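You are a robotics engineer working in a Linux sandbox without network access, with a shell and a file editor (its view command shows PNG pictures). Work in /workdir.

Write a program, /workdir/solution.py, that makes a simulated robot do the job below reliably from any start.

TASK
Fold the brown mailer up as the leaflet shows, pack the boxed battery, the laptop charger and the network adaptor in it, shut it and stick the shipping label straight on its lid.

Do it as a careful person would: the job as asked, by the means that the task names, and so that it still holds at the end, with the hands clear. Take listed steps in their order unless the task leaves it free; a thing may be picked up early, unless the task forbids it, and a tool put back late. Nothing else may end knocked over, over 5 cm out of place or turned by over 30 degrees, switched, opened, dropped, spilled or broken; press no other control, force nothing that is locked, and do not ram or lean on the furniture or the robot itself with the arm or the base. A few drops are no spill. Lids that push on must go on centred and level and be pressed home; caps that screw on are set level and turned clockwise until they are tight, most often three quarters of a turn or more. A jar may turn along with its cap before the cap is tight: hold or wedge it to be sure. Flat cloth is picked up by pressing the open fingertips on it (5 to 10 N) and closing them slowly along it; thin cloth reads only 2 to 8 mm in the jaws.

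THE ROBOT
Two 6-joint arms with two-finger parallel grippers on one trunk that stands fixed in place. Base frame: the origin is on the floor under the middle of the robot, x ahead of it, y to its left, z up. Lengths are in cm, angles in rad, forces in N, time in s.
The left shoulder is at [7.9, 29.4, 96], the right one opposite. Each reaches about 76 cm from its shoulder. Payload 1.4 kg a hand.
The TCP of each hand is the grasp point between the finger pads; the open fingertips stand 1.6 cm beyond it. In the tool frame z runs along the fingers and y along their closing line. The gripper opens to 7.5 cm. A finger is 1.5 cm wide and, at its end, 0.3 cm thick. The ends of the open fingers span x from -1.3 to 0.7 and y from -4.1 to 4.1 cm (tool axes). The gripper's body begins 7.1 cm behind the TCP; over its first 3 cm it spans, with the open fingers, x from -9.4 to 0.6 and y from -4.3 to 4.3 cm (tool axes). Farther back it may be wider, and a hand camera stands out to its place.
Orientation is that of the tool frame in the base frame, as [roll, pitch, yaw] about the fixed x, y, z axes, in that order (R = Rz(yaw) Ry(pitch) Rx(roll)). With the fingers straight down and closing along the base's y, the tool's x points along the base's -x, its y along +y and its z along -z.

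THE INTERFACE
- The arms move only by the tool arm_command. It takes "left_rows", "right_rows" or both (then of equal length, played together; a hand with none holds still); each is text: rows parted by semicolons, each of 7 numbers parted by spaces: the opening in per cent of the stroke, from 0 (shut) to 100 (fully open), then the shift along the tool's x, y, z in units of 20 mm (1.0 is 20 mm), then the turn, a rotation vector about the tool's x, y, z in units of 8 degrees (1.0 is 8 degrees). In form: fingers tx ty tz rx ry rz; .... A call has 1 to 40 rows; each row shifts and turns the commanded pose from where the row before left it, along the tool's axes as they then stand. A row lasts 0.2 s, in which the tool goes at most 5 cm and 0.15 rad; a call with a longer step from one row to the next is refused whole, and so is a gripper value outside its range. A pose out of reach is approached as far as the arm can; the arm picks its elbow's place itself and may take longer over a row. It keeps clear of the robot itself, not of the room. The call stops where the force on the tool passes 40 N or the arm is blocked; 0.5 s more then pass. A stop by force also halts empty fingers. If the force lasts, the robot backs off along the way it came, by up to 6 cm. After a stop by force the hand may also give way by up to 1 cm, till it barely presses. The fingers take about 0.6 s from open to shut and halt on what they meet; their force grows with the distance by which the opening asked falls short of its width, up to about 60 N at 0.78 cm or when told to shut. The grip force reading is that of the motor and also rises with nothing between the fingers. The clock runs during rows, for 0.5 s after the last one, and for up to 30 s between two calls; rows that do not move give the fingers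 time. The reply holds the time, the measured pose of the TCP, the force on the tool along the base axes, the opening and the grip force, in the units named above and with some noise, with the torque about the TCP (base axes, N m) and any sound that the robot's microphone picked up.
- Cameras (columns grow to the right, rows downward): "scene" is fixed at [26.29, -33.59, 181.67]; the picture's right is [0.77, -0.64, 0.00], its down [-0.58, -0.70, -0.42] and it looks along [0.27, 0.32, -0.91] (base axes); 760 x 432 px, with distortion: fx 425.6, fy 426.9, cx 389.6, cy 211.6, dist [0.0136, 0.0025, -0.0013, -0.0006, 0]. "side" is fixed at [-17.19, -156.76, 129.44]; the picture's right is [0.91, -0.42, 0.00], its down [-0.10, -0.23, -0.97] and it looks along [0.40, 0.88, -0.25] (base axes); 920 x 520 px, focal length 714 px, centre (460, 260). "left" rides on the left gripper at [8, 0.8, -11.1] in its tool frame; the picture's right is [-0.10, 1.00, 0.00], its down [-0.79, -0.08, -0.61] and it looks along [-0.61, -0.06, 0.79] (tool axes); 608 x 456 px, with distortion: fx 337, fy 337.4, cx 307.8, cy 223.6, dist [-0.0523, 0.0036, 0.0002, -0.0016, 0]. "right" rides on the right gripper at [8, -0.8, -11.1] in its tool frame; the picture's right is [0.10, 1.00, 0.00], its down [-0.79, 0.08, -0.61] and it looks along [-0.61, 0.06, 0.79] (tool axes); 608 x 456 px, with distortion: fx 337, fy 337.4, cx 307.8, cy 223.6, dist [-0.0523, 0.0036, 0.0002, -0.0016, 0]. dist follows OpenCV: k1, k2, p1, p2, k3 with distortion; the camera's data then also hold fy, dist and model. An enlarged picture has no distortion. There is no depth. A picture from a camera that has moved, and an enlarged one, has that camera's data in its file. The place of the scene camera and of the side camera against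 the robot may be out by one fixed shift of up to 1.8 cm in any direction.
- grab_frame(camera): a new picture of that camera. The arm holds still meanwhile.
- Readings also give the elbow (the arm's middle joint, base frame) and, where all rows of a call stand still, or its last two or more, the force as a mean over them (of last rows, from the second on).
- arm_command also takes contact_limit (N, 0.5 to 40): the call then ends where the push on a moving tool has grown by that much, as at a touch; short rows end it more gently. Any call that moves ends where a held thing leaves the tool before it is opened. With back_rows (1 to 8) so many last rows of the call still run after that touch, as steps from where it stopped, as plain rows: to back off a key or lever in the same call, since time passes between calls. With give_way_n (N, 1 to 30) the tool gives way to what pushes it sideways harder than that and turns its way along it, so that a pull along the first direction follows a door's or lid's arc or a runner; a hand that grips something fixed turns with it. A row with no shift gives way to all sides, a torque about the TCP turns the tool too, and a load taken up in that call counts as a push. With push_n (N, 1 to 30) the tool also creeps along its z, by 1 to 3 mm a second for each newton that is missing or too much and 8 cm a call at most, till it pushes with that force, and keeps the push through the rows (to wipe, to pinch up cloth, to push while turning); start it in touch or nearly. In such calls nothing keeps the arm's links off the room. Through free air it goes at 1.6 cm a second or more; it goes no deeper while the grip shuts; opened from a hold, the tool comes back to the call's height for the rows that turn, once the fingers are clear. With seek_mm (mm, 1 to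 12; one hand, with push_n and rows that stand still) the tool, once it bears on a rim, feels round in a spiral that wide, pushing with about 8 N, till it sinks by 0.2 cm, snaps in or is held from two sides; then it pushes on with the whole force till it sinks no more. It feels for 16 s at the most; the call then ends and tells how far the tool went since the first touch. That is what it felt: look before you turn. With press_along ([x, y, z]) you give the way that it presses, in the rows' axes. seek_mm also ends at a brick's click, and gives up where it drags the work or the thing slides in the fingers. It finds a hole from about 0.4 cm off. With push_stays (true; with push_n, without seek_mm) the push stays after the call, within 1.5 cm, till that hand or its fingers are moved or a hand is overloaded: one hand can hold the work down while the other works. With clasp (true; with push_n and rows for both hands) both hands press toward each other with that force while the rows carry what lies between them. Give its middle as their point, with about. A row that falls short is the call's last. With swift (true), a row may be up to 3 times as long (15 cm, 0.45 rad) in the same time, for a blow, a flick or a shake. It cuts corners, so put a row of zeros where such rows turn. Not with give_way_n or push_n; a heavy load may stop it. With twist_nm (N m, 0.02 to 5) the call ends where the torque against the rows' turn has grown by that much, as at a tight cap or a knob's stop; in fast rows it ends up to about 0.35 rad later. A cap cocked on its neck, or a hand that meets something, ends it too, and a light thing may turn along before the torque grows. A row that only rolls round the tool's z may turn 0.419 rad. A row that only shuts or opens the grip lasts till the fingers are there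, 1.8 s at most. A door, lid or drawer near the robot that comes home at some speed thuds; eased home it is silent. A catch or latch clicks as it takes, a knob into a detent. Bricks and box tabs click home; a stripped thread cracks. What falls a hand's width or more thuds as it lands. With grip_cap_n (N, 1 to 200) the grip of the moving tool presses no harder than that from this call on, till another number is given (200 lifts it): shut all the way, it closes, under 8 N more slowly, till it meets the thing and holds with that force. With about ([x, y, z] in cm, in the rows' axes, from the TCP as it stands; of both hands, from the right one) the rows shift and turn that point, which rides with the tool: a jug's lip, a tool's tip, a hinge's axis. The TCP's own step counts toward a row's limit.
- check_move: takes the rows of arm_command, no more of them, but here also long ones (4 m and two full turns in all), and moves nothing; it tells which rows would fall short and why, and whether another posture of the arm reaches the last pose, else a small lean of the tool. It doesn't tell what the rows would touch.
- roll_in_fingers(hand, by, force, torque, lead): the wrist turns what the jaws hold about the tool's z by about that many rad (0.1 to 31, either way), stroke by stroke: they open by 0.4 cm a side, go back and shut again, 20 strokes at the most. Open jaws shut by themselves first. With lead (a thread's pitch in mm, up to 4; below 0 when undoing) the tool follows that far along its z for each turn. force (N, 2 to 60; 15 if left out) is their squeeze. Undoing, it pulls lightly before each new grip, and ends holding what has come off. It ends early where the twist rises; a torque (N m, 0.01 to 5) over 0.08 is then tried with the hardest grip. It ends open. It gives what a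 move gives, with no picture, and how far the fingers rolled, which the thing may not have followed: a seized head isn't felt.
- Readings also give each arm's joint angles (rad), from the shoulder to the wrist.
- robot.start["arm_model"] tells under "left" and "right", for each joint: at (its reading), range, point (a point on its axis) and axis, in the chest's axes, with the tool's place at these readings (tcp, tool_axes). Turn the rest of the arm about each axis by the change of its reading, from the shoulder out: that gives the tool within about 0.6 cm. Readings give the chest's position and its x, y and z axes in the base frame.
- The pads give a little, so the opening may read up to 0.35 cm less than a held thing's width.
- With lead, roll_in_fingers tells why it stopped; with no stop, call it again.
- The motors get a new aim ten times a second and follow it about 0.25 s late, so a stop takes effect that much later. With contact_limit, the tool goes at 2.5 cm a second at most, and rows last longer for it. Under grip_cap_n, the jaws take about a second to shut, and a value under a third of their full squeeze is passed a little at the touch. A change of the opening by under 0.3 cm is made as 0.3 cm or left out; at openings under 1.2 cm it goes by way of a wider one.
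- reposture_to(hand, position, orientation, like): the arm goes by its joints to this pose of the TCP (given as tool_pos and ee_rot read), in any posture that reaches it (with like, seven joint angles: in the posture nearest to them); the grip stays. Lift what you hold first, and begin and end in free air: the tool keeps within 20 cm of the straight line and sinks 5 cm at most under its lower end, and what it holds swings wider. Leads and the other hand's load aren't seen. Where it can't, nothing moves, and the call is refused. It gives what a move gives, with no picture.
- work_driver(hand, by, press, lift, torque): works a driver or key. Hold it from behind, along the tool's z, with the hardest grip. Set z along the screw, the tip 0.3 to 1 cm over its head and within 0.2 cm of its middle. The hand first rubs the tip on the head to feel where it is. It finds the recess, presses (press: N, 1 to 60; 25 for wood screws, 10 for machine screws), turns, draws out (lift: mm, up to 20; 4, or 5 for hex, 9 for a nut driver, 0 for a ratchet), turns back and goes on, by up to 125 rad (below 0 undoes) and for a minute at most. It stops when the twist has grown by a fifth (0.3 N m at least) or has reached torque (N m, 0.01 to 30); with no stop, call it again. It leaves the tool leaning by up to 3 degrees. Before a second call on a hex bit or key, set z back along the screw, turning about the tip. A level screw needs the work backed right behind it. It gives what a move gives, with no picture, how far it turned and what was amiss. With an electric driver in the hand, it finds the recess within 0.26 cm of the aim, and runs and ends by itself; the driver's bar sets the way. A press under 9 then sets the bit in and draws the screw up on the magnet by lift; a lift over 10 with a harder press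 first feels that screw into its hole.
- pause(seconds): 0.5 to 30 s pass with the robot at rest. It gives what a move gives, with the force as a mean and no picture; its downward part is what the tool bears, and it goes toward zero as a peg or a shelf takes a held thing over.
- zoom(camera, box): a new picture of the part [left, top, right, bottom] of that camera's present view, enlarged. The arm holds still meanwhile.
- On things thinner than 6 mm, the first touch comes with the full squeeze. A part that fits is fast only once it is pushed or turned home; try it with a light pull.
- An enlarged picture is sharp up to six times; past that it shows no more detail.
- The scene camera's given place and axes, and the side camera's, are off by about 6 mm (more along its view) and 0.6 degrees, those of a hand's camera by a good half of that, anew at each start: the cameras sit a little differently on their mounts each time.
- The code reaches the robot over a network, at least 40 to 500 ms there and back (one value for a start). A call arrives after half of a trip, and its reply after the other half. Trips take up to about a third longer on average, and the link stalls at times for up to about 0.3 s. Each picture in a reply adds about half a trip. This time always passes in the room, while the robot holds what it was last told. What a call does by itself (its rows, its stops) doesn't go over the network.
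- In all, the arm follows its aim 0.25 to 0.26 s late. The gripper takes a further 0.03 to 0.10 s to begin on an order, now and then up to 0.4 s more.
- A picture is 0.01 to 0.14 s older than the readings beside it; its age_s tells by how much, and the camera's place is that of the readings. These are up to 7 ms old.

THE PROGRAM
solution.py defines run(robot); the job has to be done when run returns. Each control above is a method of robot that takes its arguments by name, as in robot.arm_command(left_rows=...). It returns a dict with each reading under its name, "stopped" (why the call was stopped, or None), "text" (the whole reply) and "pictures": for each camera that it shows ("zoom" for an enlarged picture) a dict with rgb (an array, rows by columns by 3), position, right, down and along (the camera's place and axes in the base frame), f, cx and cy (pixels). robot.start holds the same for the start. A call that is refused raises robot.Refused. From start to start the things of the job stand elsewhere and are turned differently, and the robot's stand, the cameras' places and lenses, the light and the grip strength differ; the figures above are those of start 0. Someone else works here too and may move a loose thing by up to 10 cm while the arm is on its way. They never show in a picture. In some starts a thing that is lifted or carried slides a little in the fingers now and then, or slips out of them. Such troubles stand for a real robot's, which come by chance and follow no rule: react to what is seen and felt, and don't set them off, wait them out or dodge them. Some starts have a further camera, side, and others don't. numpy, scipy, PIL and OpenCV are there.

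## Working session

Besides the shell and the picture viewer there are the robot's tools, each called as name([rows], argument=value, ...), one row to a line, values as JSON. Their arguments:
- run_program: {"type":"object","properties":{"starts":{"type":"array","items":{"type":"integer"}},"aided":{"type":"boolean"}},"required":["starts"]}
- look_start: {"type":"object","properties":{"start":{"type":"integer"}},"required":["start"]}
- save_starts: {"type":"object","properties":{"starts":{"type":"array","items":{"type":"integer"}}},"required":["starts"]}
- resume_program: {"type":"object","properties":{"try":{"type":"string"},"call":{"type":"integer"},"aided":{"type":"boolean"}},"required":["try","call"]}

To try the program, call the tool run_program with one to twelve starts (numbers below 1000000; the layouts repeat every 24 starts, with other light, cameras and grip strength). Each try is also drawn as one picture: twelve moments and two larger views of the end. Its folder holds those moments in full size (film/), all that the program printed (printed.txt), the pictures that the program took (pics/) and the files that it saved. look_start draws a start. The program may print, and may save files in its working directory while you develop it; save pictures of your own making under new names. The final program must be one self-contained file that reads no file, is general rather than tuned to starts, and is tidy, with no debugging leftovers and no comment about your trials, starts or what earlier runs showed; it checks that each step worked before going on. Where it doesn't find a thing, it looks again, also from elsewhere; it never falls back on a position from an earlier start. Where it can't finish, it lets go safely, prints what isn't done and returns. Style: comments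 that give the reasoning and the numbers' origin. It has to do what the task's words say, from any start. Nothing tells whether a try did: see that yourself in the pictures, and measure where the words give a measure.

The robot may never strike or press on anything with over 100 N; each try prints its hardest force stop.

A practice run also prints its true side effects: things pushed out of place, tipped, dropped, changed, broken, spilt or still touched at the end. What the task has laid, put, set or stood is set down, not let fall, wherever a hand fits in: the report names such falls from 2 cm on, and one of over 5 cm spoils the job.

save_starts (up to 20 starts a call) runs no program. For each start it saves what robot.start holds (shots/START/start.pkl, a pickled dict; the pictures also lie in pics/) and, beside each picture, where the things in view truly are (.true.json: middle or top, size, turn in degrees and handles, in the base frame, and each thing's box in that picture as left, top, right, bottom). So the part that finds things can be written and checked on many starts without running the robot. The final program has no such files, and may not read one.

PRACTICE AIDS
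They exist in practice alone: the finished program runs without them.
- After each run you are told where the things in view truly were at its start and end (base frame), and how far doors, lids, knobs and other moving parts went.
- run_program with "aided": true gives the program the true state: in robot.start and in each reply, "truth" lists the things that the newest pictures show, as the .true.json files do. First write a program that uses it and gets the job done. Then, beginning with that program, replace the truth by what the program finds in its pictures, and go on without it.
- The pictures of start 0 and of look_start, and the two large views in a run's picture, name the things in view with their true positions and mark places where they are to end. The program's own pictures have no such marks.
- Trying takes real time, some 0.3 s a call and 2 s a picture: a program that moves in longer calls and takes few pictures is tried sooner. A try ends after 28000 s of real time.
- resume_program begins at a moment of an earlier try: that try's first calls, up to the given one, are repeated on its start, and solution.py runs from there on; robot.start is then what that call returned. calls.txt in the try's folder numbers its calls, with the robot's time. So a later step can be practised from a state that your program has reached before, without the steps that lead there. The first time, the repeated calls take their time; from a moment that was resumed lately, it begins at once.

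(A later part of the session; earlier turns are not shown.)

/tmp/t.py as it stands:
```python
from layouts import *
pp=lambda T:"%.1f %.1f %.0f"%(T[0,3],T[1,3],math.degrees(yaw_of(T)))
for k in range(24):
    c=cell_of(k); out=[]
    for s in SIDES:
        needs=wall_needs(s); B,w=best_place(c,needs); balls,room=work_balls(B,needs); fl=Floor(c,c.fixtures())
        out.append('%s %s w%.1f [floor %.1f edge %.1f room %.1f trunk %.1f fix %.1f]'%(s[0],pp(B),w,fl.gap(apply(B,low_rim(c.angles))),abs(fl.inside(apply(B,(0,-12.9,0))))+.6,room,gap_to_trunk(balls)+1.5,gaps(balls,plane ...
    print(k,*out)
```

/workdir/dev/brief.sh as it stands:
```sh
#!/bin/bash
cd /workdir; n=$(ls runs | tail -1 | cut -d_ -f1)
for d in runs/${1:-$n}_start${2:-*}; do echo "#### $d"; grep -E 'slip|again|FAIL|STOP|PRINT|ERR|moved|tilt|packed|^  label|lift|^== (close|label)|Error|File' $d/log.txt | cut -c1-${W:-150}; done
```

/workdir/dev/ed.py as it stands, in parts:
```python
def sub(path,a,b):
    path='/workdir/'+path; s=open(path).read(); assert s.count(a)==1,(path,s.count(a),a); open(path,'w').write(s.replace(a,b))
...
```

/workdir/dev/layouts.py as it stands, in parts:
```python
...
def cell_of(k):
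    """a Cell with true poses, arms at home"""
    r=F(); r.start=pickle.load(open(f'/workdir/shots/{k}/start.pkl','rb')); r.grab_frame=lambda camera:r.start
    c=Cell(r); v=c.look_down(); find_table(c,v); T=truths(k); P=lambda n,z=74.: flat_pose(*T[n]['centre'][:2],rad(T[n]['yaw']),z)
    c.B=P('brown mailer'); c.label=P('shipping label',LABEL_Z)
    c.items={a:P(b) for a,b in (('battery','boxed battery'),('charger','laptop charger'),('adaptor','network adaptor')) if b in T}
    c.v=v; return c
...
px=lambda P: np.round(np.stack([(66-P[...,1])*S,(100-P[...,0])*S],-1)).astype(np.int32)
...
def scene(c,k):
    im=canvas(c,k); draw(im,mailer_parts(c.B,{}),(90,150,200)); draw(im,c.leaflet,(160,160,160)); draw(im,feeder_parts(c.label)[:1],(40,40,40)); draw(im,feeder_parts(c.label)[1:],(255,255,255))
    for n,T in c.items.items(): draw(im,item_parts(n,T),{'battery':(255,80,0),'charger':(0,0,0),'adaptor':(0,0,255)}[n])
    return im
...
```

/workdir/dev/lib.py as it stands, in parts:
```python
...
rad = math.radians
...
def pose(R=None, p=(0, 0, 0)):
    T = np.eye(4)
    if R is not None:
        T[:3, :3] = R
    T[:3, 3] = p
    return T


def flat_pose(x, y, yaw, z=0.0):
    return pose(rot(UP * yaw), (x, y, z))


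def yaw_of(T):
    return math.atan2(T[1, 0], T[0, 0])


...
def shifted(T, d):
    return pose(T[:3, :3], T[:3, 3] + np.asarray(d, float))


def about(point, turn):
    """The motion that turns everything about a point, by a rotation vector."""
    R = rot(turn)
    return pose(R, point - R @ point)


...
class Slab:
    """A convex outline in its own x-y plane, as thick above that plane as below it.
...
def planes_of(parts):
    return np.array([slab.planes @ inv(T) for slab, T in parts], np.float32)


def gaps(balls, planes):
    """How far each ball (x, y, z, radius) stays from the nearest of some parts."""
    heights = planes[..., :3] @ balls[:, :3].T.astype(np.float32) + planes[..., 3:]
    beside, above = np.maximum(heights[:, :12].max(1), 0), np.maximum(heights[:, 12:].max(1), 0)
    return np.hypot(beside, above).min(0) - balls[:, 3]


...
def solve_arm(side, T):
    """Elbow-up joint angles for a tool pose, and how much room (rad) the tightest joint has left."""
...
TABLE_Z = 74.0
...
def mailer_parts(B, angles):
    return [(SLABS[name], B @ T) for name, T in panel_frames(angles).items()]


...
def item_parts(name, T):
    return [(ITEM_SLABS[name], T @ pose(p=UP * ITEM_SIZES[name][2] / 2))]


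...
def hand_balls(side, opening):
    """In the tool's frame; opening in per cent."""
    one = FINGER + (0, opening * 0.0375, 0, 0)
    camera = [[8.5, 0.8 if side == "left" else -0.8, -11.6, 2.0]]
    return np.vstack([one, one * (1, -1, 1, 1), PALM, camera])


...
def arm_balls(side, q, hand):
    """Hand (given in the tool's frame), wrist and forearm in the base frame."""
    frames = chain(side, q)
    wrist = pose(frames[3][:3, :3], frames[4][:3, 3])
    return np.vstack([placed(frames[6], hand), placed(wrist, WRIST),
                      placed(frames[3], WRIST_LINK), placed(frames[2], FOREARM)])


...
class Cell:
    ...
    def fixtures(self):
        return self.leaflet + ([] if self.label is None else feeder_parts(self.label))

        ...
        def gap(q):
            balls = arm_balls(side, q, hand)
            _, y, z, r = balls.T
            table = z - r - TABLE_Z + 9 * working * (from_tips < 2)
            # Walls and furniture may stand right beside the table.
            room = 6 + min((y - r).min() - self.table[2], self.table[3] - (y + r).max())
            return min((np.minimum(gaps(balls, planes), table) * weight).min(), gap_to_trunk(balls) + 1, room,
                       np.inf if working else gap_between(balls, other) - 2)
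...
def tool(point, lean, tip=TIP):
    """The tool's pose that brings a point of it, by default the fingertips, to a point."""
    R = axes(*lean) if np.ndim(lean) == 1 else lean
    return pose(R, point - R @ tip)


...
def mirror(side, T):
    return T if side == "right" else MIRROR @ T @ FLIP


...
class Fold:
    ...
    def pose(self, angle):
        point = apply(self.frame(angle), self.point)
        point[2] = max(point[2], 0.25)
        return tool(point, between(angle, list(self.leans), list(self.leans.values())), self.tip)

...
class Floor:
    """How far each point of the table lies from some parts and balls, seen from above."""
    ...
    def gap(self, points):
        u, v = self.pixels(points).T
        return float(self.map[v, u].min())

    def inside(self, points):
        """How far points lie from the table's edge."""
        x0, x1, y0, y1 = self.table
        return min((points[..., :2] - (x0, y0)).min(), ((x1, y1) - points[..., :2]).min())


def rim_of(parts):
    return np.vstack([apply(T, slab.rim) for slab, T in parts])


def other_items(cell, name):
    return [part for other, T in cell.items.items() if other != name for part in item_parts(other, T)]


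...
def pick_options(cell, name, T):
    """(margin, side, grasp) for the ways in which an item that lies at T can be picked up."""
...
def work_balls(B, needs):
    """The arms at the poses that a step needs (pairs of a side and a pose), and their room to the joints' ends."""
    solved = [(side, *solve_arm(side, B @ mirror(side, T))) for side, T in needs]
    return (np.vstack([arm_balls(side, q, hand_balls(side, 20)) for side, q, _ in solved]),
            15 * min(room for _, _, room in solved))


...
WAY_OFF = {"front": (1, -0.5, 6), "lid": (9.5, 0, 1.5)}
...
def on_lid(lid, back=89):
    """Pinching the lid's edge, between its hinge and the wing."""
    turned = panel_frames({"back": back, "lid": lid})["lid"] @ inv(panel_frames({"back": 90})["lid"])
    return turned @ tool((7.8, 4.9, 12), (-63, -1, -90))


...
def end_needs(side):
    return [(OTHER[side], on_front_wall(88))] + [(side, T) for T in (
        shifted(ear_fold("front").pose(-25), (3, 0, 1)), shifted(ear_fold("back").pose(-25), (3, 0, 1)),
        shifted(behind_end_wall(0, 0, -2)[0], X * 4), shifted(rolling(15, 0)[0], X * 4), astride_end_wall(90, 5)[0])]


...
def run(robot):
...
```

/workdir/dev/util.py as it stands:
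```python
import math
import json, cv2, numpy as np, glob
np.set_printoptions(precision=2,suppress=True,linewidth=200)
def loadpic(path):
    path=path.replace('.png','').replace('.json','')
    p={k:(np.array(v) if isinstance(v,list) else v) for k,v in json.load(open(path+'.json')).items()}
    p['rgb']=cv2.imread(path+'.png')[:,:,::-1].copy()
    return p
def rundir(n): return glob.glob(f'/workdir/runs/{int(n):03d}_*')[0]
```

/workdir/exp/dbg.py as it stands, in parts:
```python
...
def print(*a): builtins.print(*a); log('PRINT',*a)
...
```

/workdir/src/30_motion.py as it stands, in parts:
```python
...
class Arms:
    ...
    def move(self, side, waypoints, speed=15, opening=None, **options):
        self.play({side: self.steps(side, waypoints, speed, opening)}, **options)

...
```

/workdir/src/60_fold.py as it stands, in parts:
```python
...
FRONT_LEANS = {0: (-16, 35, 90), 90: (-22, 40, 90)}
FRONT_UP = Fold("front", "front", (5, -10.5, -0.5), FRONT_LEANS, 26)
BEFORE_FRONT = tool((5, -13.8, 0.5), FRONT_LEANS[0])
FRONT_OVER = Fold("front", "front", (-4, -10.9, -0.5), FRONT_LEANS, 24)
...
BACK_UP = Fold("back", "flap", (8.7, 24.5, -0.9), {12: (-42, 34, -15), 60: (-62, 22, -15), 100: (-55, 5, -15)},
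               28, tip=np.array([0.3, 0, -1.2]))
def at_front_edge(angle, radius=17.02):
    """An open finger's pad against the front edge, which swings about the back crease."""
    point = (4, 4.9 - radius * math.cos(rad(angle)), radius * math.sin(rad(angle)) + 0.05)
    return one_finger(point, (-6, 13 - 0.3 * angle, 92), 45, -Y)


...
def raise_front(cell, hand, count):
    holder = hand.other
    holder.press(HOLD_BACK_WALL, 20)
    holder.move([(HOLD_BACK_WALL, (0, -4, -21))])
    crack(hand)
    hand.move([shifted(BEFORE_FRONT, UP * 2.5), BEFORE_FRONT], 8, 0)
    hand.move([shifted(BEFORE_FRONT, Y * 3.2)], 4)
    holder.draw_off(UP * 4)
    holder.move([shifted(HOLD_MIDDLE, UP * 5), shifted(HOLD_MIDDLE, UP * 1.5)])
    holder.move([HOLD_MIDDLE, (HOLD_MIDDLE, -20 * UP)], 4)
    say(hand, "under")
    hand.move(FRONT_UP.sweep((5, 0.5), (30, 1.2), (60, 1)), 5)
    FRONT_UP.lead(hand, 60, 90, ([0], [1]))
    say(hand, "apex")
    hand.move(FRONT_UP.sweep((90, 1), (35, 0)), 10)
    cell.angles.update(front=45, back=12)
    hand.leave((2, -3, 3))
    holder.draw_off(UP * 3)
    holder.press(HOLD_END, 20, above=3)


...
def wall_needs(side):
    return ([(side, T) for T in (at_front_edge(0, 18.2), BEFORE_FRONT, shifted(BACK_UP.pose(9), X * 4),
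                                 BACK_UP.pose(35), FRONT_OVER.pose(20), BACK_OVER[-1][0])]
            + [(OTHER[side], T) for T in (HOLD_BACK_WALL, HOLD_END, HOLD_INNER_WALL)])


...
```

```bash
cd /workdir/dev; cat > /tmp/e.py <<'E'
from ed import *
sub('src/60_fold.py','BEFORE_FRONT = tool((5, -13.8, 0.5), FRONT_LEANS[0])','BEFORE_FRONT = tool((5, -13.8, 0.5), (-16, 16, 90))')
sub('src/60_fold.py','hand.move([shifted(BEFORE_FRONT, Y * 3.2)], 4)','hand.move([tool((5, -10.6, 0.5), FRONT_LEANS[0])], 4)')
sub('src/60_fold.py','(at_front_edge(0, 18.2), BEFORE_FRONT, shifted(BACK_UP.pose(9), X * 4),\n                                 ','(at_front_edge(0, 18.2), BEFORE_FRONT, FRONT_UP.pose(0),\n                                 shifted(BACK_UP.pose(9), X * 4), ')
E
PYTHONPATH=. python3 /tmp/e.py; cd ..; python3 build.py exp/dbg.py exp/trk.py exp/a.py 131.8:ready 131.6:walls 131.1:walls; dev/py /tmp/t.py | sed 's/floor/fl/g;s/room/ro/g;s/trunk/tr/g' | awk 'NR==9||NR==11||NR==20||NR==23||NR==24'; python3 dev/names.py
```

```text
resume 131_start8 call 62
resume 131_start6 call 215
resume 131_start1 call 182
8 l 43.5 0.0 -89 w-0.1 [fl 0.0 edge 11.9 ro 1.3 tr 5.3 fix -3.6] r 39.0 0.0 -82 w1.1 [fl 1.6 edge 7.5 ro 2.0 tr 2.0 fix 1.2]
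10 l 42.0 0.0 -82 w2.9 [fl 4.5 edge 4.5 ro 5.3 tr 3.7 fix 3.1] r 40.5 10.0 -89 w2.5 [fl 4.5 edge 2.9 ro 2.7 tr 3.1 fix 3.5]
19 l 40.5 0.0 -75 w2.5 [fl 3.0 edge 2.6 ro 3.2 tr 2.6 fix 3.4] r 40.5 0.0 -103 w2.4 [fl 3.1 edge 2.5 ro 3.8 tr 2.6 fix 3.7]
22 l 37.5 0.0 -82 w0.2 [fl 0.5 edge 5.0 ro 5.4 tr 0.5 fix 0.3] r 42.0 -7.5 -96 w2.8 [fl 3.0 edge 9.4 ro 5.7 tr 3.8 fix 3.4]
23 l 40.5 0.0 -82 w2.6 [fl 3.5 edge 4.0 ro 5.3 tr 2.7 fix 3.3] r 40.5 0.0 -89 w3.0 [fl 4.0 edge 3.9 ro 8.0 tr 3.1 fix 6.3]
unused ['d_cal_old', 'joints_of', 'signature']
grasps {'name'}
raise_front {'count'}
raise_back {'count'}
overbend_back {'count'}
overbend_front {'count'}
bend_flap_and_wing {'count'}
bend_second_wing {'count'}
attempt {'count'}
long lines 26 lines 2729
```

resume_program(try="131_start8", call=62, aided=true)

```text
start 8: the program ran to its end; ended at 517 s after 189 calls; force stops 0; side effects: none; picture: runs/132_start8/film.png
truly, at the start (base frame, cm): brown mailer middle [31.4, 4.0, 74.1], turned -106.0 degrees; boxed battery middle [50.7, 36.2, 74.8], turned 78.0 degrees; brown mailer inside top [31.8, 3.9, 74.3], turned -106.0 degrees; laptop charger middle [37.3, 41.3, 75.1], turned -82.0 degrees; network adaptor middle [28.9, -42.4, 74.8], turned -94.0 degrees; shipping label middle [52.6, -27.8, 81.5], turned -69.0 degrees; brown mailer left outer wall middle [35.2, 17.5, 74.1], turned to -0.0 degrees (shut 90.0, open 0.0); brown mailer left wall top middle [36.3, 21.3, 74.1], turned to 0.0 degrees (shut 90.0, open 0.0); brown mailer left inner wall middle [37.3, 25.0, 74.1], turned to 0.0 degrees (shut 90.0, open 0.0); brown mailer left front ear middle [26.6, 18.0, 74.1], turned to -0.0 degrees (shut 90.0, open 0.0); brown mailer left back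 ear middle [42.8, 13.4, 74.1], turned to 0.0 degrees (shut 90.0, open 0.0); brown mailer front wall middle [23.2, 6.3, 74.1], turned to -0.0 degrees (shut 90.0, open 0.0); brown mailer left lid wing middle [50.8, 10.8, 74.1], turned to 0.0 degrees (shut 90.0, open 0.0); brown mailer back wall middle [39.6, 1.7, 74.1], turned to -0.0 degrees (shut 90.0, open 0.0); brown mailer lid middle [47.7, -0.6, 74.1], turned to -0.0 degrees (shut 90.0, open 0.0); brown mailer right front ear middle [20.0, -5.4, 74.1], turned to -0.0 degrees (shut 90.0, open 0.0)
truly, at the end (base frame, cm): brown mailer middle [40.5, 2.1, 75.1], turned -83.0 degrees; boxed battery middle [50.7, 36.2, 74.8], turned 78.0 degrees; brown mailer inside top [40.9, 2.1, 75.1], turned -83.0 degrees; laptop charger middle [36.7, 45.3, 75.1], turned -180.0 degrees; network adaptor middle [28.9, -42.4, 74.8], turned -94.0 degrees; shipping label middle [52.6, -27.8, 81.5], turned -69.0 degrees; brown mailer left inner wall middle [38.0, 23.8, 75.1], turned to -0.1 degrees (shut 90.0, open 0.0); brown mailer left wall top middle [38.4, 20.0, 75.1], turned to -0.1 degrees (shut 90.0, open 0.0); brown mailer left front ear middle [32.1, 13.3, 78.6], turned to -1.2 degrees (shut 90.0, open 0.0); brown mailer right inner wall middle [43.1, -19.6, 75.2], turned to -0.0 degrees (shut 90.0, open 0.0); brown mailer left outer wall middle [38.9, 16.0, 75.1], turned to 0.5 degrees (shut 90.0, open 0.0); brown mailer right front ear middle [35.0, -10.8, 78.7], turned to -0.0 degrees (shut 90.0, open 0.0); brown mailer right wall top middle [42.6, -15.8, 75.1], turned to -0.0 degrees (shut 90.0, open 0.0); brown mailer right outer wall middle [42.2, -11.8, 75.1], turned to 0.5 degrees (shut 90.0, open 0.0); label feeder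 middle [56.8, -26.2, 77.7], turned -69.0 degrees; brown mailer left back ear middle [47.4, 15.1, 74.2], turned to 0.2 degrees (shut 90.0, open 0.0)
truly, parts that move: brown mailer left outer wall turns from 90 (shut) to 0 (open) degrees: -0 at the start, -0 to 6.1 on the way, 0.5 at the end; brown mailer left wall top turns from 90 (shut) to 0 (open) degrees: 0 at the start, -0.1 to 0 on the way, -0.1 at the end; brown mailer left inner wall turns from 90 (shut) to 0 (open) degrees: 0 at the start, -0.1 to 0 on the way, -0.1 at the end; brown mailer left front ear turns from 90 (shut) to 0 (open) degrees: -0 at the start, -7 to -0 on the way, -1.2 at the end; brown mailer left back ear turns from 90 (shut) to 0 (open) degrees: 0 at the start, 0 to 0.2 on the way, 0.2 at the end; brown mailer front wall turns from 90 (shut) to 0 (open) degrees: -0 at the start, -0.3 to 80 on the way, 40.3 at the end; brown mailer left lid wing turns from 90 (shut) to 0 (open) degrees: 0 at the start, -2.3 to 0.1 on the way, 0.1 at the end; brown mailer back wall turns from 90 (shut) to 0 (open) degrees: -0 at the start, -0 to 43.1 on the way, 10.4 at the end
```

resume_program(try="131_start6", call=215, aided=true)

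```text
start 6: the program ran to its end; ended at 1851 s after 591 calls; force stops 0; side effects: none; picture: runs/133_start6/film.png
truly, at the start (base frame, cm): brown mailer middle [43.8, 8.6, 74.1], turned -87.0 degrees; boxed battery middle [59.6, 38.1, 74.8], turned -166.0 degrees; brown mailer inside top [44.2, 8.6, 74.3], turned -87.0 degrees; laptop charger middle [43.3, 39.9, 75.1], turned 39.0 degrees; network adaptor middle [48.9, -24.1, 74.8], turned 16.0 degrees; shipping label middle [63.5, -37.6, 81.5], turned -79.0 degrees; brown mailer left inner wall middle [42.8, 30.4, 74.1], turned to 0.0 degrees (shut 90.0, open 0.0); brown mailer left wall top middle [43.0, 26.6, 74.1], turned to 0.0 degrees (shut 90.0, open 0.0); brown mailer left front ear middle [34.9, 20.4, 74.1], turned to -0.0 degrees (shut 90.0, open 0.0); brown mailer right inner wall middle [44.8, -13.3, 74.1], turned to 0.0 degrees (shut 90.0, open 0.0); brown mailer left outer wall middle [43.2, 22.6, 74.1], turned to -0.0 degrees (shut 90.0, open 0.0); brown mailer right wall top middle [44.6, -9.4, 74.1], turned to 0.0 degrees (shut 90.0, open 0.0); label feeder middle [67.9, -36.7, 77.7], turned -79.0 degrees
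truly, at the end (base frame, cm): brown mailer middle [41.4, 2.5, 74.1], turned -90.0 degrees; boxed battery middle [41.4, 2.5, 75.1], turned 91.0 degrees; brown mailer inside top [41.8, 2.5, 74.3], turned -90.0 degrees; laptop charger middle [40.9, 5.2, 77.1], turned -90.0 degrees; network adaptor middle [41.6, -2.9, 76.8], turned 1.0 degrees; shipping label middle [41.3, 1.1, 81.4], turned -87.0 degrees; brown mailer left wall top middle [41.3, 12.5, 81.4], turned to 91.1 degrees (shut 90.0, open 0.0); brown mailer left front ear middle [38.6, 12.5, 77.7], turned to 89.4 degrees (shut 90.0, open 0.0); brown mailer left outer wall middle [41.3, 12.8, 77.8], turned to 89.6 degrees (shut 90.0, open 0.0); brown mailer left inner wall middle [41.3, 12.1, 77.9], turned to 88.3 degrees (shut 90.0, open 0.0); brown mailer left lid wing middle [41.6, 11.7, 78.6], turned to 89.2 degrees (shut 90.0, open 0.0); brown mailer left back ear middle [44.0, 12.5, 77.6], turned to 89.4 degrees (shut 90.0, open 0.0); brown mailer right wall top middle [41.5, -7.6, 81.5], turned to 89.2 degrees (shut 90.0, open 0.0); brown mailer right front ear middle [38.7, -7.6, 77.7], turned to 89.4 degrees (shut 90.0, open 0.0); brown mailer right outer wall middle [41.5, -7.9, 77.8], turned to 89.6 degrees (shut 90.0, open 0.0); brown mailer right inner wall middle [41.5, -7.2, 77.9], turned to 90.2 degrees (shut 90.0, open 0.0)
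truly, parts that move: brown mailer left inner wall turns from 90 (shut) to 0 (open) degrees: 0 at the start, -0.1 to 110.5 on the way, 88.3 at the end; brown mailer left wall top turns from 90 (shut) to 0 (open) degrees: 0 at the start, -0.4 to 95.9 on the way, 91.1 at the end; brown mailer left front ear turns from 90 (shut) to 0 (open) degrees: -0 at the start, -10.9 to 163.1 on the way, 89.4 at the end; brown mailer right inner wall turns from 90 (shut) to 0 (open) degrees: 0 at the start, -0.1 to 110.9 on the way, 90.2 at the end; brown mailer left outer wall turns from 90 (shut) to 0 (open) degrees: -0 at the start, -0 to 90.3 on the way, 89.6 at the end; brown mailer right wall top turns from 90 (shut) to 0 (open) degrees: 0 at the start, -0.2 to 91.7 on the way, 89.2 at the end; brown mailer left back ear turns from 90 (shut) to 0 (open) degrees: 0 at the start, -28.9 to 152.6 on the way, 89.4 at the end; brown mailer front wall turns from 90 (shut) to 0 (open) degrees: -0 at the start, -0.4 to 140.4 on the way, 89.3 at the end
```

resume_program(try="131_start1", call=182, aided=true)

```text
start 1: the program ran to its end; ended at 1627 s after 592 calls; force stops 0; side effects: none; picture: runs/134_start1/film.png
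truly, at the start (base frame, cm): brown mailer middle [47.5, -4.1, 74.1], turned -110.0 degrees; boxed battery middle [57.1, 28.3, 74.8], turned 23.0 degrees; brown mailer inside top [47.9, -4.3, 74.3], turned -110.0 degrees; laptop charger middle [47.9, 43.0, 75.1], turned 1.0 degrees; network adaptor middle [30.8, -29.4, 74.8], turned 145.0 degrees; shipping label middle [55.2, -39.1, 81.5], turned -70.0 degrees; brown mailer right front ear middle [35.4, -12.6, 74.1], turned to -0.0 degrees (shut 90.0, open 0.0); brown mailer left front ear middle [43.8, 10.2, 74.1], turned to -0.0 degrees (shut 90.0, open 0.0); brown mailer right wall top middle [41.3, -21.0, 74.1], turned to 0.0 degrees (shut 90.0, open 0.0); brown mailer right outer wall middle [42.6, -17.3, 74.1], turned to -0.0 degrees (shut 90.0, open 0.0); brown mailer right inner wall middle [39.9, -24.6, 74.1], turned to 0.0 degrees (shut 90.0, open 0.0); brown mailer front wall middle [39.5, -1.2, 74.1], turned to -0.0 degrees (shut 90.0, open 0.0); brown mailer left outer wall middle [52.3, 9.0, 74.1], turned to -0.0 degrees (shut 90.0, open 0.0); brown mailer right back ear middle [51.2, -18.4, 74.1], turned to 0.0 degrees (shut 90.0, open 0.0); brown mailer left wall top middle [53.7, 12.8, 74.1], turned to 0.0 degrees (shut 90.0, open 0.0); brown mailer left inner wall middle [55.1, 16.4, 74.1], turned to 0.0 degrees (shut 90.0, open 0.0)
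truly, at the end (base frame, cm): brown mailer middle [42.5, -0.3, 74.1], turned -96.0 degrees; boxed battery middle [56.5, 6.8, 74.8], turned -90.0 degrees; brown mailer inside top [42.9, -0.3, 74.3], turned -96.0 degrees; laptop charger middle [47.7, 48.0, 75.1], turned 0.0 degrees; network adaptor middle [33.1, -44.4, 74.8], turned 136.0 degrees; shipping label middle [55.2, -39.1, 81.5], turned -70.0 degrees; brown mailer right lid wing middle [48.0, -12.7, 85.8], turned to -1.4 degrees (shut 90.0, open 0.0); brown mailer right wall top middle [41.5, -10.2, 81.4], turned to 90.4 degrees (shut 90.0, open 0.0); brown mailer right front ear middle [38.7, -9.9, 77.7], turned to 89.4 degrees (shut 90.0, open 0.0); brown mailer right outer wall middle [41.5, -10.6, 77.8], turned to 89.6 degrees (shut 90.0, open 0.0); brown mailer left wall top middle [43.5, 9.7, 81.5], turned to 90.4 degrees (shut 90.0, open 0.0); brown mailer right inner wall middle [41.5, -9.8, 77.9], turned to 89.0 degrees (shut 90.0, open 0.0); brown mailer left front ear middle [40.7, 10.0, 77.7], turned to 89.4 degrees (shut 90.0, open 0.0); brown mailer right back ear middle [44.3, -10.5, 77.7], turned to 89.4 degrees (shut 90.0, open 0.0); brown mailer left lid wing middle [50.2, 10.9, 85.8], turned to 0.2 degrees (shut 90.0, open 0.0); brown mailer left outer wall middle [43.5, 10.0, 77.8], turned to 89.6 degrees (shut 90.0, open 0.0)
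truly, parts that move: brown mailer right front ear turns from 90 (shut) to 0 (open) degrees: -0 at the start, -6.7 to 156.6 on the way, 89.4 at the end; brown mailer left front ear turns from 90 (shut) to 0 (open) degrees: -0 at the start, -6.7 to 149.6 on the way, 89.4 at the end; brown mailer right wall top turns from 90 (shut) to 0 (open) degrees: 0 at the start, 0 to 93.1 on the way, 90.4 at the end; brown mailer right outer wall turns from 90 (shut) to 0 (open) degrees: -0 at the start, -0 to 90.3 on the way, 89.6 at the end; brown mailer right inner wall turns from 90 (shut) to 0 (open) degrees: 0 at the start, 0 to 110.7 on the way, 89 at the end; brown mailer front wall turns from 90 (shut) to 0 (open) degrees: -0 at the start, -0.8 to 139.8 on the way, 89.1 at the end; brown mailer left outer wall turns from 90 (shut) to 0 (open) degrees: -0 at the start, -0.1 to 90.3 on the way, 89.6 at the end; brown mailer right back ear turns from 90 (shut) to 0 (open) degrees: 0 at the start, -28.5 to 150.9 on the way, 89.4 at the end
```

```bash
cd /workdir; for n in 132 133 134; do dev/brief.sh $n; done
```

```text
#### runs/132_start8
  see 92 moved -2.8 -0.9 -6.6 
   slip
   slip
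   slip
   slip
   slip
   slip
   slip
   again raise the front wall the front edge slips off the finger
  see 173 tilt 11 f54 b1
   slip
   slip
   slip
   slip
   slip
   again raise the front wall the front edge slips off the finger
  see 212 tilt 11 f54 b1
   slip
   slip
   slip
   slip
   slip
   again raise the front wall the front edge slips off the finger
  see 251 tilt 11 f55 b0
FAIL walls Trouble('could not raise the front wall')
#### runs/133_start6
  see 264 moved 0.5 0.1 5.9 lbe30/18
  see 435 ERR 0.3 0.4 1.8 b79 lo45
  packed b [0.  0.  1.1] y1 t0 c [-2.7 -0.5  3.1] y0 t0 a [5.4 0.2 2.8] y-89 t0
== close n763 t1733 p99 cpu41 41.3 2.1 -89 
     lift 8 6 -3.7
  label [ 1.4 -0.1  7.4] 3.0 3 [7.2 7.6]
== label n806 t1851 p106 cpu43 41.6 2.2 -89 
#### runs/134_start1
   again lock the right wall the end wall is not between the fingers
   again pack the battery the battery is out of reach
   again pack the battery the battery is out of reach
   again pack the battery the battery is out of reach
   again pack the battery the battery is out of reach
   again pack the battery the battery is out of reach
   again pack the battery the battery is out of reach
   again pack the battery the battery is out of reach
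   again pack the battery the battery is out of reach
FAIL pack Trouble('could not pack the battery')
```

```bash
cd /workdir; ls -l --time-style=full-iso runs/13[234]_*/{solution.py,log.txt} | awk '{print $7,$9}'; cut -c1-150 runs/132_start8/log.txt | head -48; cut -c1-150 runs/133_start6/log.txt | head -12
```

```text
22:12:41.896753607 runs/132_start8/log.txt
22:04:59.567859967 runs/132_start8/solution.py
22:53:34.928048078 runs/133_start6/log.txt
22:13:20.328190449 runs/133_start6/solution.py
23:25:58.176914287 runs/134_start1/log.txt
22:54:22.706163010 runs/134_start1/solution.py
   place 30.4 3.6 -106 -> 39.0 0.0 -82 1.0
   aside charger 36.5 40.2 98
   pick charger 1 est -0.2 0.1 0.2 true -0.3 0.1 0.8
    grip charger l [37.7 -4.6  0.8] lag [-0.2 -0.1 -0.1] F [ 0.  0. -1.] w4.38
   place 30.4 3.6 -106 -> 39.0 0.0 -82 1.0
   slide 13 13 1.5
    down l [12.8 12.6 -0.1] lag [ 0.1 -0.1  0.2] F [ 0.  0. -5.] w0.00
    down r [13.  12.7 -0.1] lag [-0.1 -0.1  0.2] F [-0. -0. -5.] w0.00
    slid l [13.4 14.4 -0.1] lag [-0.5 -1.8  0.2] F [-0.  1. -2.] w0.00
    slid r [13.2 11.9 -0.1] lag [-0.3  0.6  0.2] F [-1.  5. -4.] w0.00
  see 92 moved -2.8 -0.9 -6.6 
   place 37.8 2.7 -89 -> 37.8 2.7 -89 0.3
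    edge r [ 4.5 -9.9  0.4] lag [-0.5 -0.6  0. ] F [-0.  5. -2.] w3.45
    a21 r [ 3.4 -5.7  7.1] lag [ 0.6 -3.6 -0.7] F [0. 1. 1.] w3.40
   slip
    edge r [ 4.4 -9.8  0.5] lag [-0.4 -0.6 -0. ] F [-0.  6. -2.] w3.45
    a21 r [ 4.4 -8.4  6. ] lag [-0.5 -0.9  0.4] F [-0.  9.  1.] w3.48
    a45 r [ 3.5 -0.6 12.1] lag [ 0.5 -4.8  0. ] F [-0. -0. -1.] w3.40
   slip
    edge r [ 4.3 -9.8  0.5] lag [-0.4 -0.7 -0.1] F [-0.  6. -2.] w3.45
    a21 r [ 4.3 -8.3  6.2] lag [-0.4 -1.   0.2] F [-1. 10. -0.] w3.48
    a45 r [ 4.  -4.1 11.6] lag [-0.1 -1.4  0.5] F [-0.  5. -2.] w3.42
    under r [  5.2 -11.    0.2] lag [-0.2  0.4  0.3] F [-0.  1. -0.] w0.00
    apex r [ 5.1 -5.5  5.7] lag [-0.1  0.1  0. ] F [-0.  5. -0.] w0.00
  see 134 f44/39 b1
   place 38.0 2.5 -87 -> 38.0 2.5 -87 0.6
    edge r [ 3.9 -7.9  1.3] lag [ 0.1 -2.6 -0.8] F [-1.  2. -2.] w3.38
   slip
    edge r [ 3.8 -7.8  1.2] lag [ 0.2 -2.7 -0.8] F [-1.  2. -1.] w3.40
   slip
    edge r [ 4.  -7.8  1.2] lag [ 0.  -2.6 -0.8] F [-1.  2. -2.] w3.40
   slip
    edge r [ 4.  -8.   1.2] lag [-0.  -2.5 -0.8] F [-1.  2. -2.] w3.38
   slip
    edge r [ 3.6 -7.8  1.6] lag [ 0.3 -2.7 -1.2] F [-1.  3. -4.] w3.38
   slip
   again raise the front wall the front edge slips off the finger
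  see 173 tilt 11 f54 b1
   place 38.4 2.4 -86 -> 38.4 2.4 -86 0.4
    edge r [ 4.  -7.5  1.5] lag [-0. -3. -1.] F [-1.  2. -2.] w3.38
   slip
    edge r [ 4.1 -8.   1.2] lag [-0.1 -2.5 -0.8] F [-1.  2. -2.] w3.38
   slip
    edge r [ 3.8 -7.6  1.3] lag [ 0.2 -2.9 -0.9] F [-1.  2. -2.] w3.40
   slip
    edge r [ 3.9 -7.7  1.4] lag [ 0.  -2.8 -1. ] F [-1.  2. -2.] w3.40
   slip
    edge r [ 4.2 -7.9  1.2] lag [-0.2 -2.6 -0.8] F [-1.  2. -1.] w3.38
    apex l [ 7.6 -3.3  2. ] lag [0.5 0.9 0.1] F [-0. -1.  0.] w0.00
  see 233 lfe90
  see 246 f83
    apex l [9.6 4.6 2.7] lag [-1.5 -2.1 -0.5] F [-5. -0. -1.] w0.00
  see 264 moved 0.5 0.1 5.9 lbe30/18
    apex l [7.9 3.2 2.9] lag [ 0.1 -0.5 -0.5] F [-2.  2. -1.] w0.00
  see 279 lbe91
  see 292 b80 l1
   aside adaptor 47.8 -38.3 -0
   pick adaptor 1 est 0.1 -0.0 -0.1 true -1.0 0.1 -0.1
    grip adaptor r [41.1  6.6  0.7] lag [0.1 0.3 0. ] F [ 0.  1. -2.] w2.54
    apex r [8.  3.  2.8] lag [ 0.1 -0.4 -0.5] F [-1.  1. -0.] w0.00
```

```bash
cd /workdir; grep -v "apex\|under\|  up \|rolled\|shut" runs/134_start1/log.txt | cut -c1-150 | head -50; tail -22 runs/133_start6/log.txt | cut -c1-170
```

```text
   aside charger 47.7 41.6 1
   pick charger 1 est 0.1 -0.2 -0.2 true -0.2 -0.6 -0.6
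    grip charger l [41.8  4.6  0.4] lag [0.1 0.6 0.3] F [-0.  0. -0.] w4.39
   aside battery 56.5 31.8 44
   pick battery 1 est 0.3 0.1 -0.0 true -0.3 -0.3 -0.3
    grip battery l [32.1 13.3  0.4] lag [0.1 0.2 0.3] F [ 0.  0. -1.] w5.58
  see 253 lfe85
  see 266 f82
  see 284 lbe83
   place 42.8 0.4 -90 -> 39.0 2.5 -89 2.9
  see 297 b86 l0
   aside adaptor 31.0 -29.6 144
   pick adaptor 1 est 0.0 0.1 -0.2 true 0.2 -0.1 -0.1
    grip adaptor r [ 30.8 -11.6   0.8] lag [-0.  -0.2 -0.1] F [ 0. -0.  0.] w2.54
   place 42.7 0.7 -90 -> 39.0 2.5 -89 2.9
  see 330 
  see 343 f81
  see 361 rbe90
  see 374 b85 l-1
  see 392 rfe85/90
== ears n393 t883 p48 cpu15 39.6 2.5 -90 
  see 411 b80 ro43
   place 39.4 3.4 -90 -> 40.5 0.0 -89 3.0
  see 414 
  see 427 f81
  see 449 b79 lo45
    464 heard: click
    locked 28 l [10.6  2.   1.3] lag [-0.6  0.5  1. ] F [  1.   3. -22.] w0.95
  see 477 b89 lo91
   place 40.8 -0.5 -88 -> 42.0 0.0 -96 3.0
  see 480 
  see 493 f87
   aside adaptor 33.0 -41.4 136
   pick adaptor 1 est 0.2 0.0 -0.4 true 0.6 0.0 -0.4
    grip adaptor r [41.6 -4.8  0.8] lag [ 0.  -0.1 -0.1] F [ 0.  0. -1.] w2.54
   again lock the right wall the end wall is not between the fingers
  see 544 b89 ro97/90 rt90/70 ri90/109
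    556 heard: click
    locked 28 r [10.4  1.4  0.9] lag [-0.4  1.1  1.4] F [  2.   3. -21.] w0.99
  see 569 b90 ro91
== ends n570 t1264 p78 cpu28 42.9 -0.4 -96 
  see 585 b91 l-20
  see 598 f91
   again pack the battery the battery is out of reach
  see 620 
   again pack the battery the battery is out of reach
  see 642 
   again pack the battery the battery is out of reach
  see 664 
   again pack the battery the battery is out of reach
  see 649 f88
    apex r [ 4.2 -0.9 11.6] lag [-0.2 -0.1  0.1] F [-0.  2. -2.] w0.00
    apex r [ 6.8  0.7 11.9] lag [ 0. -0. -0.] F [-2.  2.  0.] w0.00
  see 691 fl80 rw65
  see 704 b90 l2
    apex l [ 6.9  1.  11.8] lag [-0.  -0.5  0. ] F [-1.  0.  0.] w0.00
  see 723 l4 lw73
  see 736 f100/89
    home r [ 0.4 -3.   7.9] lag [-0.4  0.1  0.4] F [-0. -1. -8.] w5.27
  see 762 l95 fl90 lw90 rw90
== close n763 t1733 p99 cpu41 41.3 2.1 -89 
   label 15 5 right -0.4 0.6 0.4
     shut [-2.8 -2.5 -0. ] 0.0
     lift 8 6 -3.7
  held [ 1.   0.   0.3 -9.2  2.4 -0.8] [76, 24] [ 1.3  0.2 -0.1] yaw -2.0 35
    laid r [-2.3 -2.3  8.4] lag [0.1 0.4 0.2] F [ 0.  1. -7.] w0.00
  see 791 
   on lid [-0.4 -0.4  1.8] 0.87
  see 804 
   on lid [-0.5 -0.4  2. ] 0.86
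  label [ 1.4 -0.1  7.4] 3.0 3 [7.2 7.6]
== label n806 t1851 p106 cpu43 41.6 2.2 -89 
```

```bash
cd /workdir; uptime; ps aux --sort=-%cpu | head -5 | cut -c1-160; for d in runs/13[13]_start{6,7} ; do [ -d $d ] && ls -l --time-style=full-iso $d/state_*.pkl $d/solution.py | awk '{print substr($7,1,8),$9}' | sort; done; ls -l --time-style=full-iso runs/134_start1/state_*.pkl | awk '{print substr($7,1,8),$9}' | sort; df -h /workdir | tail -1
```

```text
 23:32:29 up  4:51,  0 users,  load average: 0.04, 0.03, 0.00
USER       PID %CPU %MEM    VSZ   RSS TTY      STAT START   TIME COMMAND
root         1  0.2  0.3  65112 13188 ?        S<Ll 18:41   0:46 /process_api --firecracker-init --addr 0.0.0.0:2024 --max-ws-buffer-size 32768 --block-local-co
root      4137  0.2  0.0      0     0 ?        I    21:11   0:19 [kdamond.0]
root      4832  0.0  0.0      0     0 ?        I    23:22   0:00 [kworker/1:1-cgroup_pidlist_destroy]
21:22:03 runs/131_start6/solution.py
21:23:32 runs/131_start6/state_ready.pkl
21:29:08 runs/131_start6/state_walls.pkl
22:13:20 runs/133_start6/solution.py
22:29:20 runs/133_start6/state_ears.pkl
22:38:47 runs/133_start6/state_ends.pkl
22:43:47 runs/133_start6/state_pack.pkl
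22:51:29 runs/133_start6/state_close.pkl
22:53:34 runs/133_start6/state_label.pkl
21:22:04 runs/131_start7/solution.py
21:23:33 runs/131_start7/state_ready.pkl
21:28:16 runs/131_start7/state_walls.pkl
21:36:10 runs/131_start7/state_ears.pkl
21:45:23 runs/131_start7/state_ends.pkl
21:50:18 runs/131_start7/state_pack.pkl
21:57:41 runs/131_start7/state_close.pkl
21:59:36 runs/131_start7/state_label.pkl
23:10:09 runs/134_start1/state_ears.pkl
23:20:20 runs/134_start1/state_ends.pkl
/dev/vda        252G  2.9G   79G   4% /
```

```bash
cd /workdir; for d in runs/13[01]_* runs/12[5-9]_*; do echo $d $(stat -c %y $d/solution.py | cut -c12-19) $(stat -c %y $d/log.txt 2>/dev/null| cut -c12-19) $(wc -l < $d/calls.txt); done; ls runs | cut -d_ -f1 | uniq -c | sort -rn | head -5
```

```text
runs/130_start0 20:59:05 21:12:13 359
runs/131_start1 21:22:17 21:30:26 270
runs/131_start11 21:22:05 21:59:20 840
runs/131_start6 21:22:03 21:36:28 306
runs/131_start7 21:22:04 21:59:36 771
runs/131_start8 21:22:04 21:30:13 246
runs/125_start1 20:42:23 20:46:39 217
runs/126_start1 20:47:44 20:48:23 134
runs/127_start1 20:49:30 20:51:50 176
runs/128_start1 20:52:45 20:53:25 128
runs/129_start1 20:54:16 20:55:20 143
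     12 115
      6 107
      6 094
      5 131
      4 122
```

```bash
cd /workdir; for d in runs/115_* runs/107_* runs/122_*; do echo $d $(stat -c %y $d/solution.py | cut -c12-19) $(stat -c %y $d/calls.txt 2>/dev/null| cut -c12-19) $(wc -l < $d/calls.txt); done; free -m | head -2
```

```text
runs/115_start0 17:28:15 00:00:00 13
runs/115_start1 17:28:15 00:00:00 13
runs/115_start10 17:28:16 00:00:00 13
runs/115_start11 17:28:01 00:00:00 13
runs/115_start2 17:28:15 00:00:00 13
runs/115_start3 17:28:37 00:00:00 13
runs/115_start4 17:28:01 00:00:00 13
runs/115_start5 17:28:34 00:00:00 13
runs/115_start6 17:28:02 00:00:00 13
runs/115_start7 17:28:36 00:00:00 13
runs/115_start8 17:28:01 00:00:00 13
runs/115_start9 17:28:35 00:00:00 13
runs/107_start11 13:04:06 00:00:00 117
runs/107_start16 13:04:04 00:00:00 75
runs/107_start17 13:04:06 00:00:00 122
runs/107_start18 13:04:21 00:00:00 86
runs/107_start23 13:04:19 00:00:00 117
runs/107_start3 13:04:05 00:00:00 79
runs/122_start0 19:41:00 00:00:00 525
runs/122_start1 19:41:00 00:00:00 244
runs/122_start3 19:41:01 00:00:00 758
runs/122_start5 19:41:01 00:00:00 905
               total        used        free      shared  buff/cache   available
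Mem:            3987         282        3791          13          74        3705
```

```bash
cd /workdir; cat > dev/state.py <<'E'
from layouts import *
pp=lambda T:"%.1f %.1f %.0f"%(T[0,3],T[1,3],math.degrees(yaw_of(T)))
def load(run,step):
    st=pickle.load(open(f'/workdir/runs/{run}/state_{step}.pkl','rb')); k=int(run.split('start')[1])%24
    c=cell_of(k); lf=st['cell'].pop('leaflet'); c.__dict__.update(st['cell']); c.leaflet=[(Slab(o,30),T) for o,T in lf]; return c
E
cat > /tmp/t.py <<'E'
from state import *
import lib
c=load('131_start1','walls'); c.items['charger']=flat_pose(47.7,48,0,74)
needs=end_needs('left')+[('right', shifted(on_lid(0), WAY_OFF["lid"]))]; goal=c.B
balls = work_balls(goal, needs)[0]
swept = [(slab, goal @ T) for slab, T in mailer_parts(pose(), c.angles) if T[2, 3] < 9]
busy = Floor(c, swept, balls[balls[:, 2] - balls[:, 3] < TABLE_Z + 3.5]); name='battery'
taken = Floor(c, c.fixtures() + other_items(c, name)); im=scene(c,1)
for b in balls[balls[:, 2] - balls[:, 3] < TABLE_Z + 3.5]: cv2.circle(im,tuple(px(b)),int(b[3]*S),(0,0,255),1)
print(c.table,pp(c.B))
for x, y in itertools.product(range(24, 62, 3), range(-57, 58, 3)):
    best=-9
    for yaw in np.radians((0, 45, 90, 135)):
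        spot = flat_pose(x, y, yaw, TABLE_Z); rim = rim_of(item_parts(name, spot))
        room = min(busy.gap(rim), taken.gap(rim) - 1.5, busy.inside(rim))
        if room>2 and y>-10: best=max(best,max([o[0] for o in pick_options(c,name,spot)],default=0))
    if best>-9: cv2.circle(im,tuple(px(np.array([x,y]))),3,(0,160,0) if best>=1.8 else (0,200,255) if best>.6 else (0,0,0),-1)
cv2.imwrite('/workdir/pics/t.png',cv2.resize(im,None,fx=2,fy=2))
E
dev/py /tmp/t.py
```

```text
(np.float64(25.333333333333336), np.float64(94.33333333333333), np.float64(-63.0), np.float64(55.0)) 42.7 0.9 -91
```

View /workdir/pics/t.png

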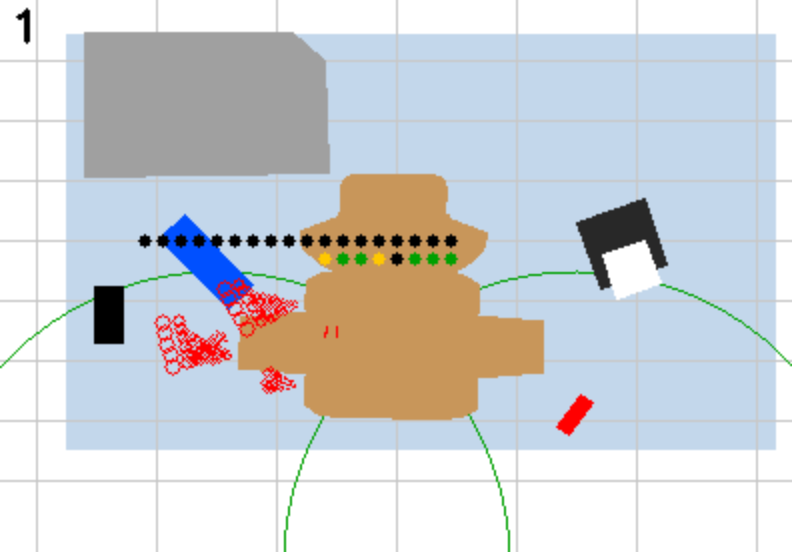

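```bash
cd /workdir; cat > /tmp/t.py <<'E'
import pickle,glob
for f in sorted(glob.glob('runs/1[23][0-9]_*/ins_*.pkl')):
    d=pickle.load(open(f,'rb'))
    if len(d['creases'])==1 and 'ear' in d['creases'][0] and f>'runs/130':
        n=d['creases'][0]; w=n.split()[1]; print(f[5:-4],n,'wall %.0f exp %.0f'%(d['A'].get(w,-1),d['A0'][w]),'lid %.0f'%d['A'].get('lid',-99),'ear %.0f'%d['A'].get(n,-1))
    if set(d['creases'])=={'front','back'}: print('     ',f[5:-4],'front %.0f back %.1f'%(d['A']['front'],d['A']['back']))
    if set(d['creases'])=={'lid','back'} and d['A0']['back']==36: print('     ',f[5:-4],'raised back %.1f'%(d['A']['back']))
E
dev/py /tmp/t.py
```

```text
      122_start0/ins_0128 front 42 back 12.9
      122_start0/ins_0145 raised back 22.2
      122_start1/ins_0153 front 0 back -0.0
      122_start1/ins_0198 front 0 back -0.0
      122_start1/ins_0244 front 0 back -0.0
      122_start3/ins_0107 front 42 back 11.5
      122_start3/ins_0124 raised back 22.5
      122_start5/ins_0178 front 41 back 13.5
      122_start5/ins_0195 raised back 22.3
      125_start1/ins_0126 front 0 back 0.0
      125_start1/ins_0141 front 0 back 0.2
      125_start1/ins_0156 front 0 back 0.1
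      125_start1/ins_0171 front 0 back 0.0
      125_start1/ins_0186 front 0 back 0.1
      125_start1/ins_0201 front 0 back -0.0
      125_start1/ins_0216 front 1 back 0.2
      131_start1/ins_0131 front 41 back 10.9
      131_start1/ins_0148 raised back 22.2
      131_start11/ins_0165 front 41 back 12.4
      131_start11/ins_0182 raised back 22.4
131_start11/ins_0234 left front ear wall 87 exp 88 lid 1 ear 84
131_start11/ins_0265 left back ear wall 86 exp 88 lid 2 ear 80
131_start11/ins_0358 right back ear wall 86 exp 88 lid 2 ear 75
131_start11/ins_0389 right front ear wall 87 exp 88 lid 1 ear 93
      131_start6/ins_0164 front 42 back 13.0
      131_start6/ins_0181 raised back 22.1
131_start6/ins_0233 left front ear wall 88 exp 88 lid 1 ear 94
131_start6/ins_0264 left back ear wall 96 exp 88 lid -1 ear 19
131_start6/ins_0278 left back ear wall 96 exp 88 lid 0 ear 20
131_start6/ins_0292 left back ear wall 95 exp 88 lid -0 ear 20
131_start6/ins_0306 left back ear wall 95 exp 89 lid -0 ear 20
      131_start7/ins_0112 front 40 back 12.6
      131_start7/ins_0129 raised back 22.8
131_start7/ins_0222 left front ear wall 88 exp 88 lid 1 ear 95
131_start7/ins_0253 left back ear wall 88 exp 88 lid 1 ear 81
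131_start7/ins_0284 right back ear wall 88 exp 88 lid 0 ear 89
131_start7/ins_0315 right front ear wall 87 exp 88 lid 0 ear 88
      131_start8/ins_0138 front 0 back 1.9
      131_start8/ins_0174 front 0 back 1.8
      131_start8/ins_0210 front 0 back 2.0
      131_start8/ins_0246 front 2 back 2.1
      132_start8/ins_0134 front 39 back 2.3
      132_start8/ins_0173 front 50 back 0.0
      132_start8/ins_0212 front 51 back 0.0
      132_start8/ins_0251 front 51 back 0.0
133_start6/ins_0233 left front ear wall 87 exp 88 lid 1 ear 94
133_start6/ins_0264 left back ear wall 93 exp 85 lid -0 ear 18
133_start6/ins_0279 left back ear wall 77 exp 81 lid 4 ear 88
133_start6/ins_0327 right back ear wall 82 exp 85 lid 2 ear 78
133_start6/ins_0358 right front ear wall 88 exp 88 lid 1 ear 88
134_start1/ins_0253 left front ear wall 87 exp 88 lid 1 ear 86
134_start1/ins_0284 left back ear wall 84 exp 85 lid 1 ear 80
134_start1/ins_0361 right back ear wall 81 exp 85 lid 4 ear 86
134_start1/ins_0392 right front ear wall 88 exp 88 lid 1 ear 90
```

```bash
cd /workdir; cat > /tmp/t.py <<'E'
from state import *
Bs=[flat_pose(x,y,rad(w),74) for x,y,w in ((42,0,-90),(45,0,-96),(39,0,-82),(45,-5,-96))]
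def parts(B,a): return mailer_parts(B@about(np.array([0,4.9,0]),-X*rad(a)),{'back':a})
res=[]
for lean in [(-35,10,10)]+list(itertools.product((-45,-35,-25),(-10,0,10),(10,40,70,100))):
  for pt in ((4,8,.3),(4,9.5,.3)):
    T=tool(pt,lean); room=min(15*solve_arm('left',B@mirror('left',T))[1] for B in Bs); B=Bs[0]
    balls=arm_balls('left',solve_arm('left',B@mirror('left',T))[0],hand_balls('left',0)); balls=balls[balls[:,2]>77]
    res.append((lean,pt,round(room,1),[round(float(gaps(balls,planes_of(parts(B,a))).min()),1) for a in (45,52,60,70)]))
print(res[0]); 
for r in sorted(res,key=lambda r:-min(r[2],r[3][2]*2))[:8]: print(r)
E
dev/py /tmp/t.py
```

```text
((-35, 10, 10), (4, 8, 0.3), np.float64(5.8), [-1.4, -1.6, -0.5, -0.7])
((-45, 0, 100), (4, 9.5, 0.3), np.float64(5.2), [2.4, 2.4, 2.4, 2.0])
((-25, 10, 100), (4, 9.5, 0.3), np.float64(8.5), [2.5, 2.5, 2.3, 0.5])
((-35, 0, 100), (4, 8, 0.3), np.float64(5.2), [2.4, 2.4, 2.2, 1.0])
((-35, 10, 100), (4, 9.5, 0.3), np.float64(10.8), [2.5, 2.5, 1.9, 0.6])
((-45, 0, 100), (4, 8, 0.3), np.float64(9.7), [2.4, 2.4, 1.7, 0.6])
((-45, 10, 100), (4, 9.5, 0.3), np.float64(10.9), [2.2, 2.2, 1.5, 0.5])
((-35, 10, 70), (4, 9.5, 0.3), np.float64(7.6), [2.3, 1.9, 1.3, 0.4])
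((-25, 10, 70), (4, 8, 0.3), np.float64(6.5), [2.5, 2.0, 1.0, -0.4])
```

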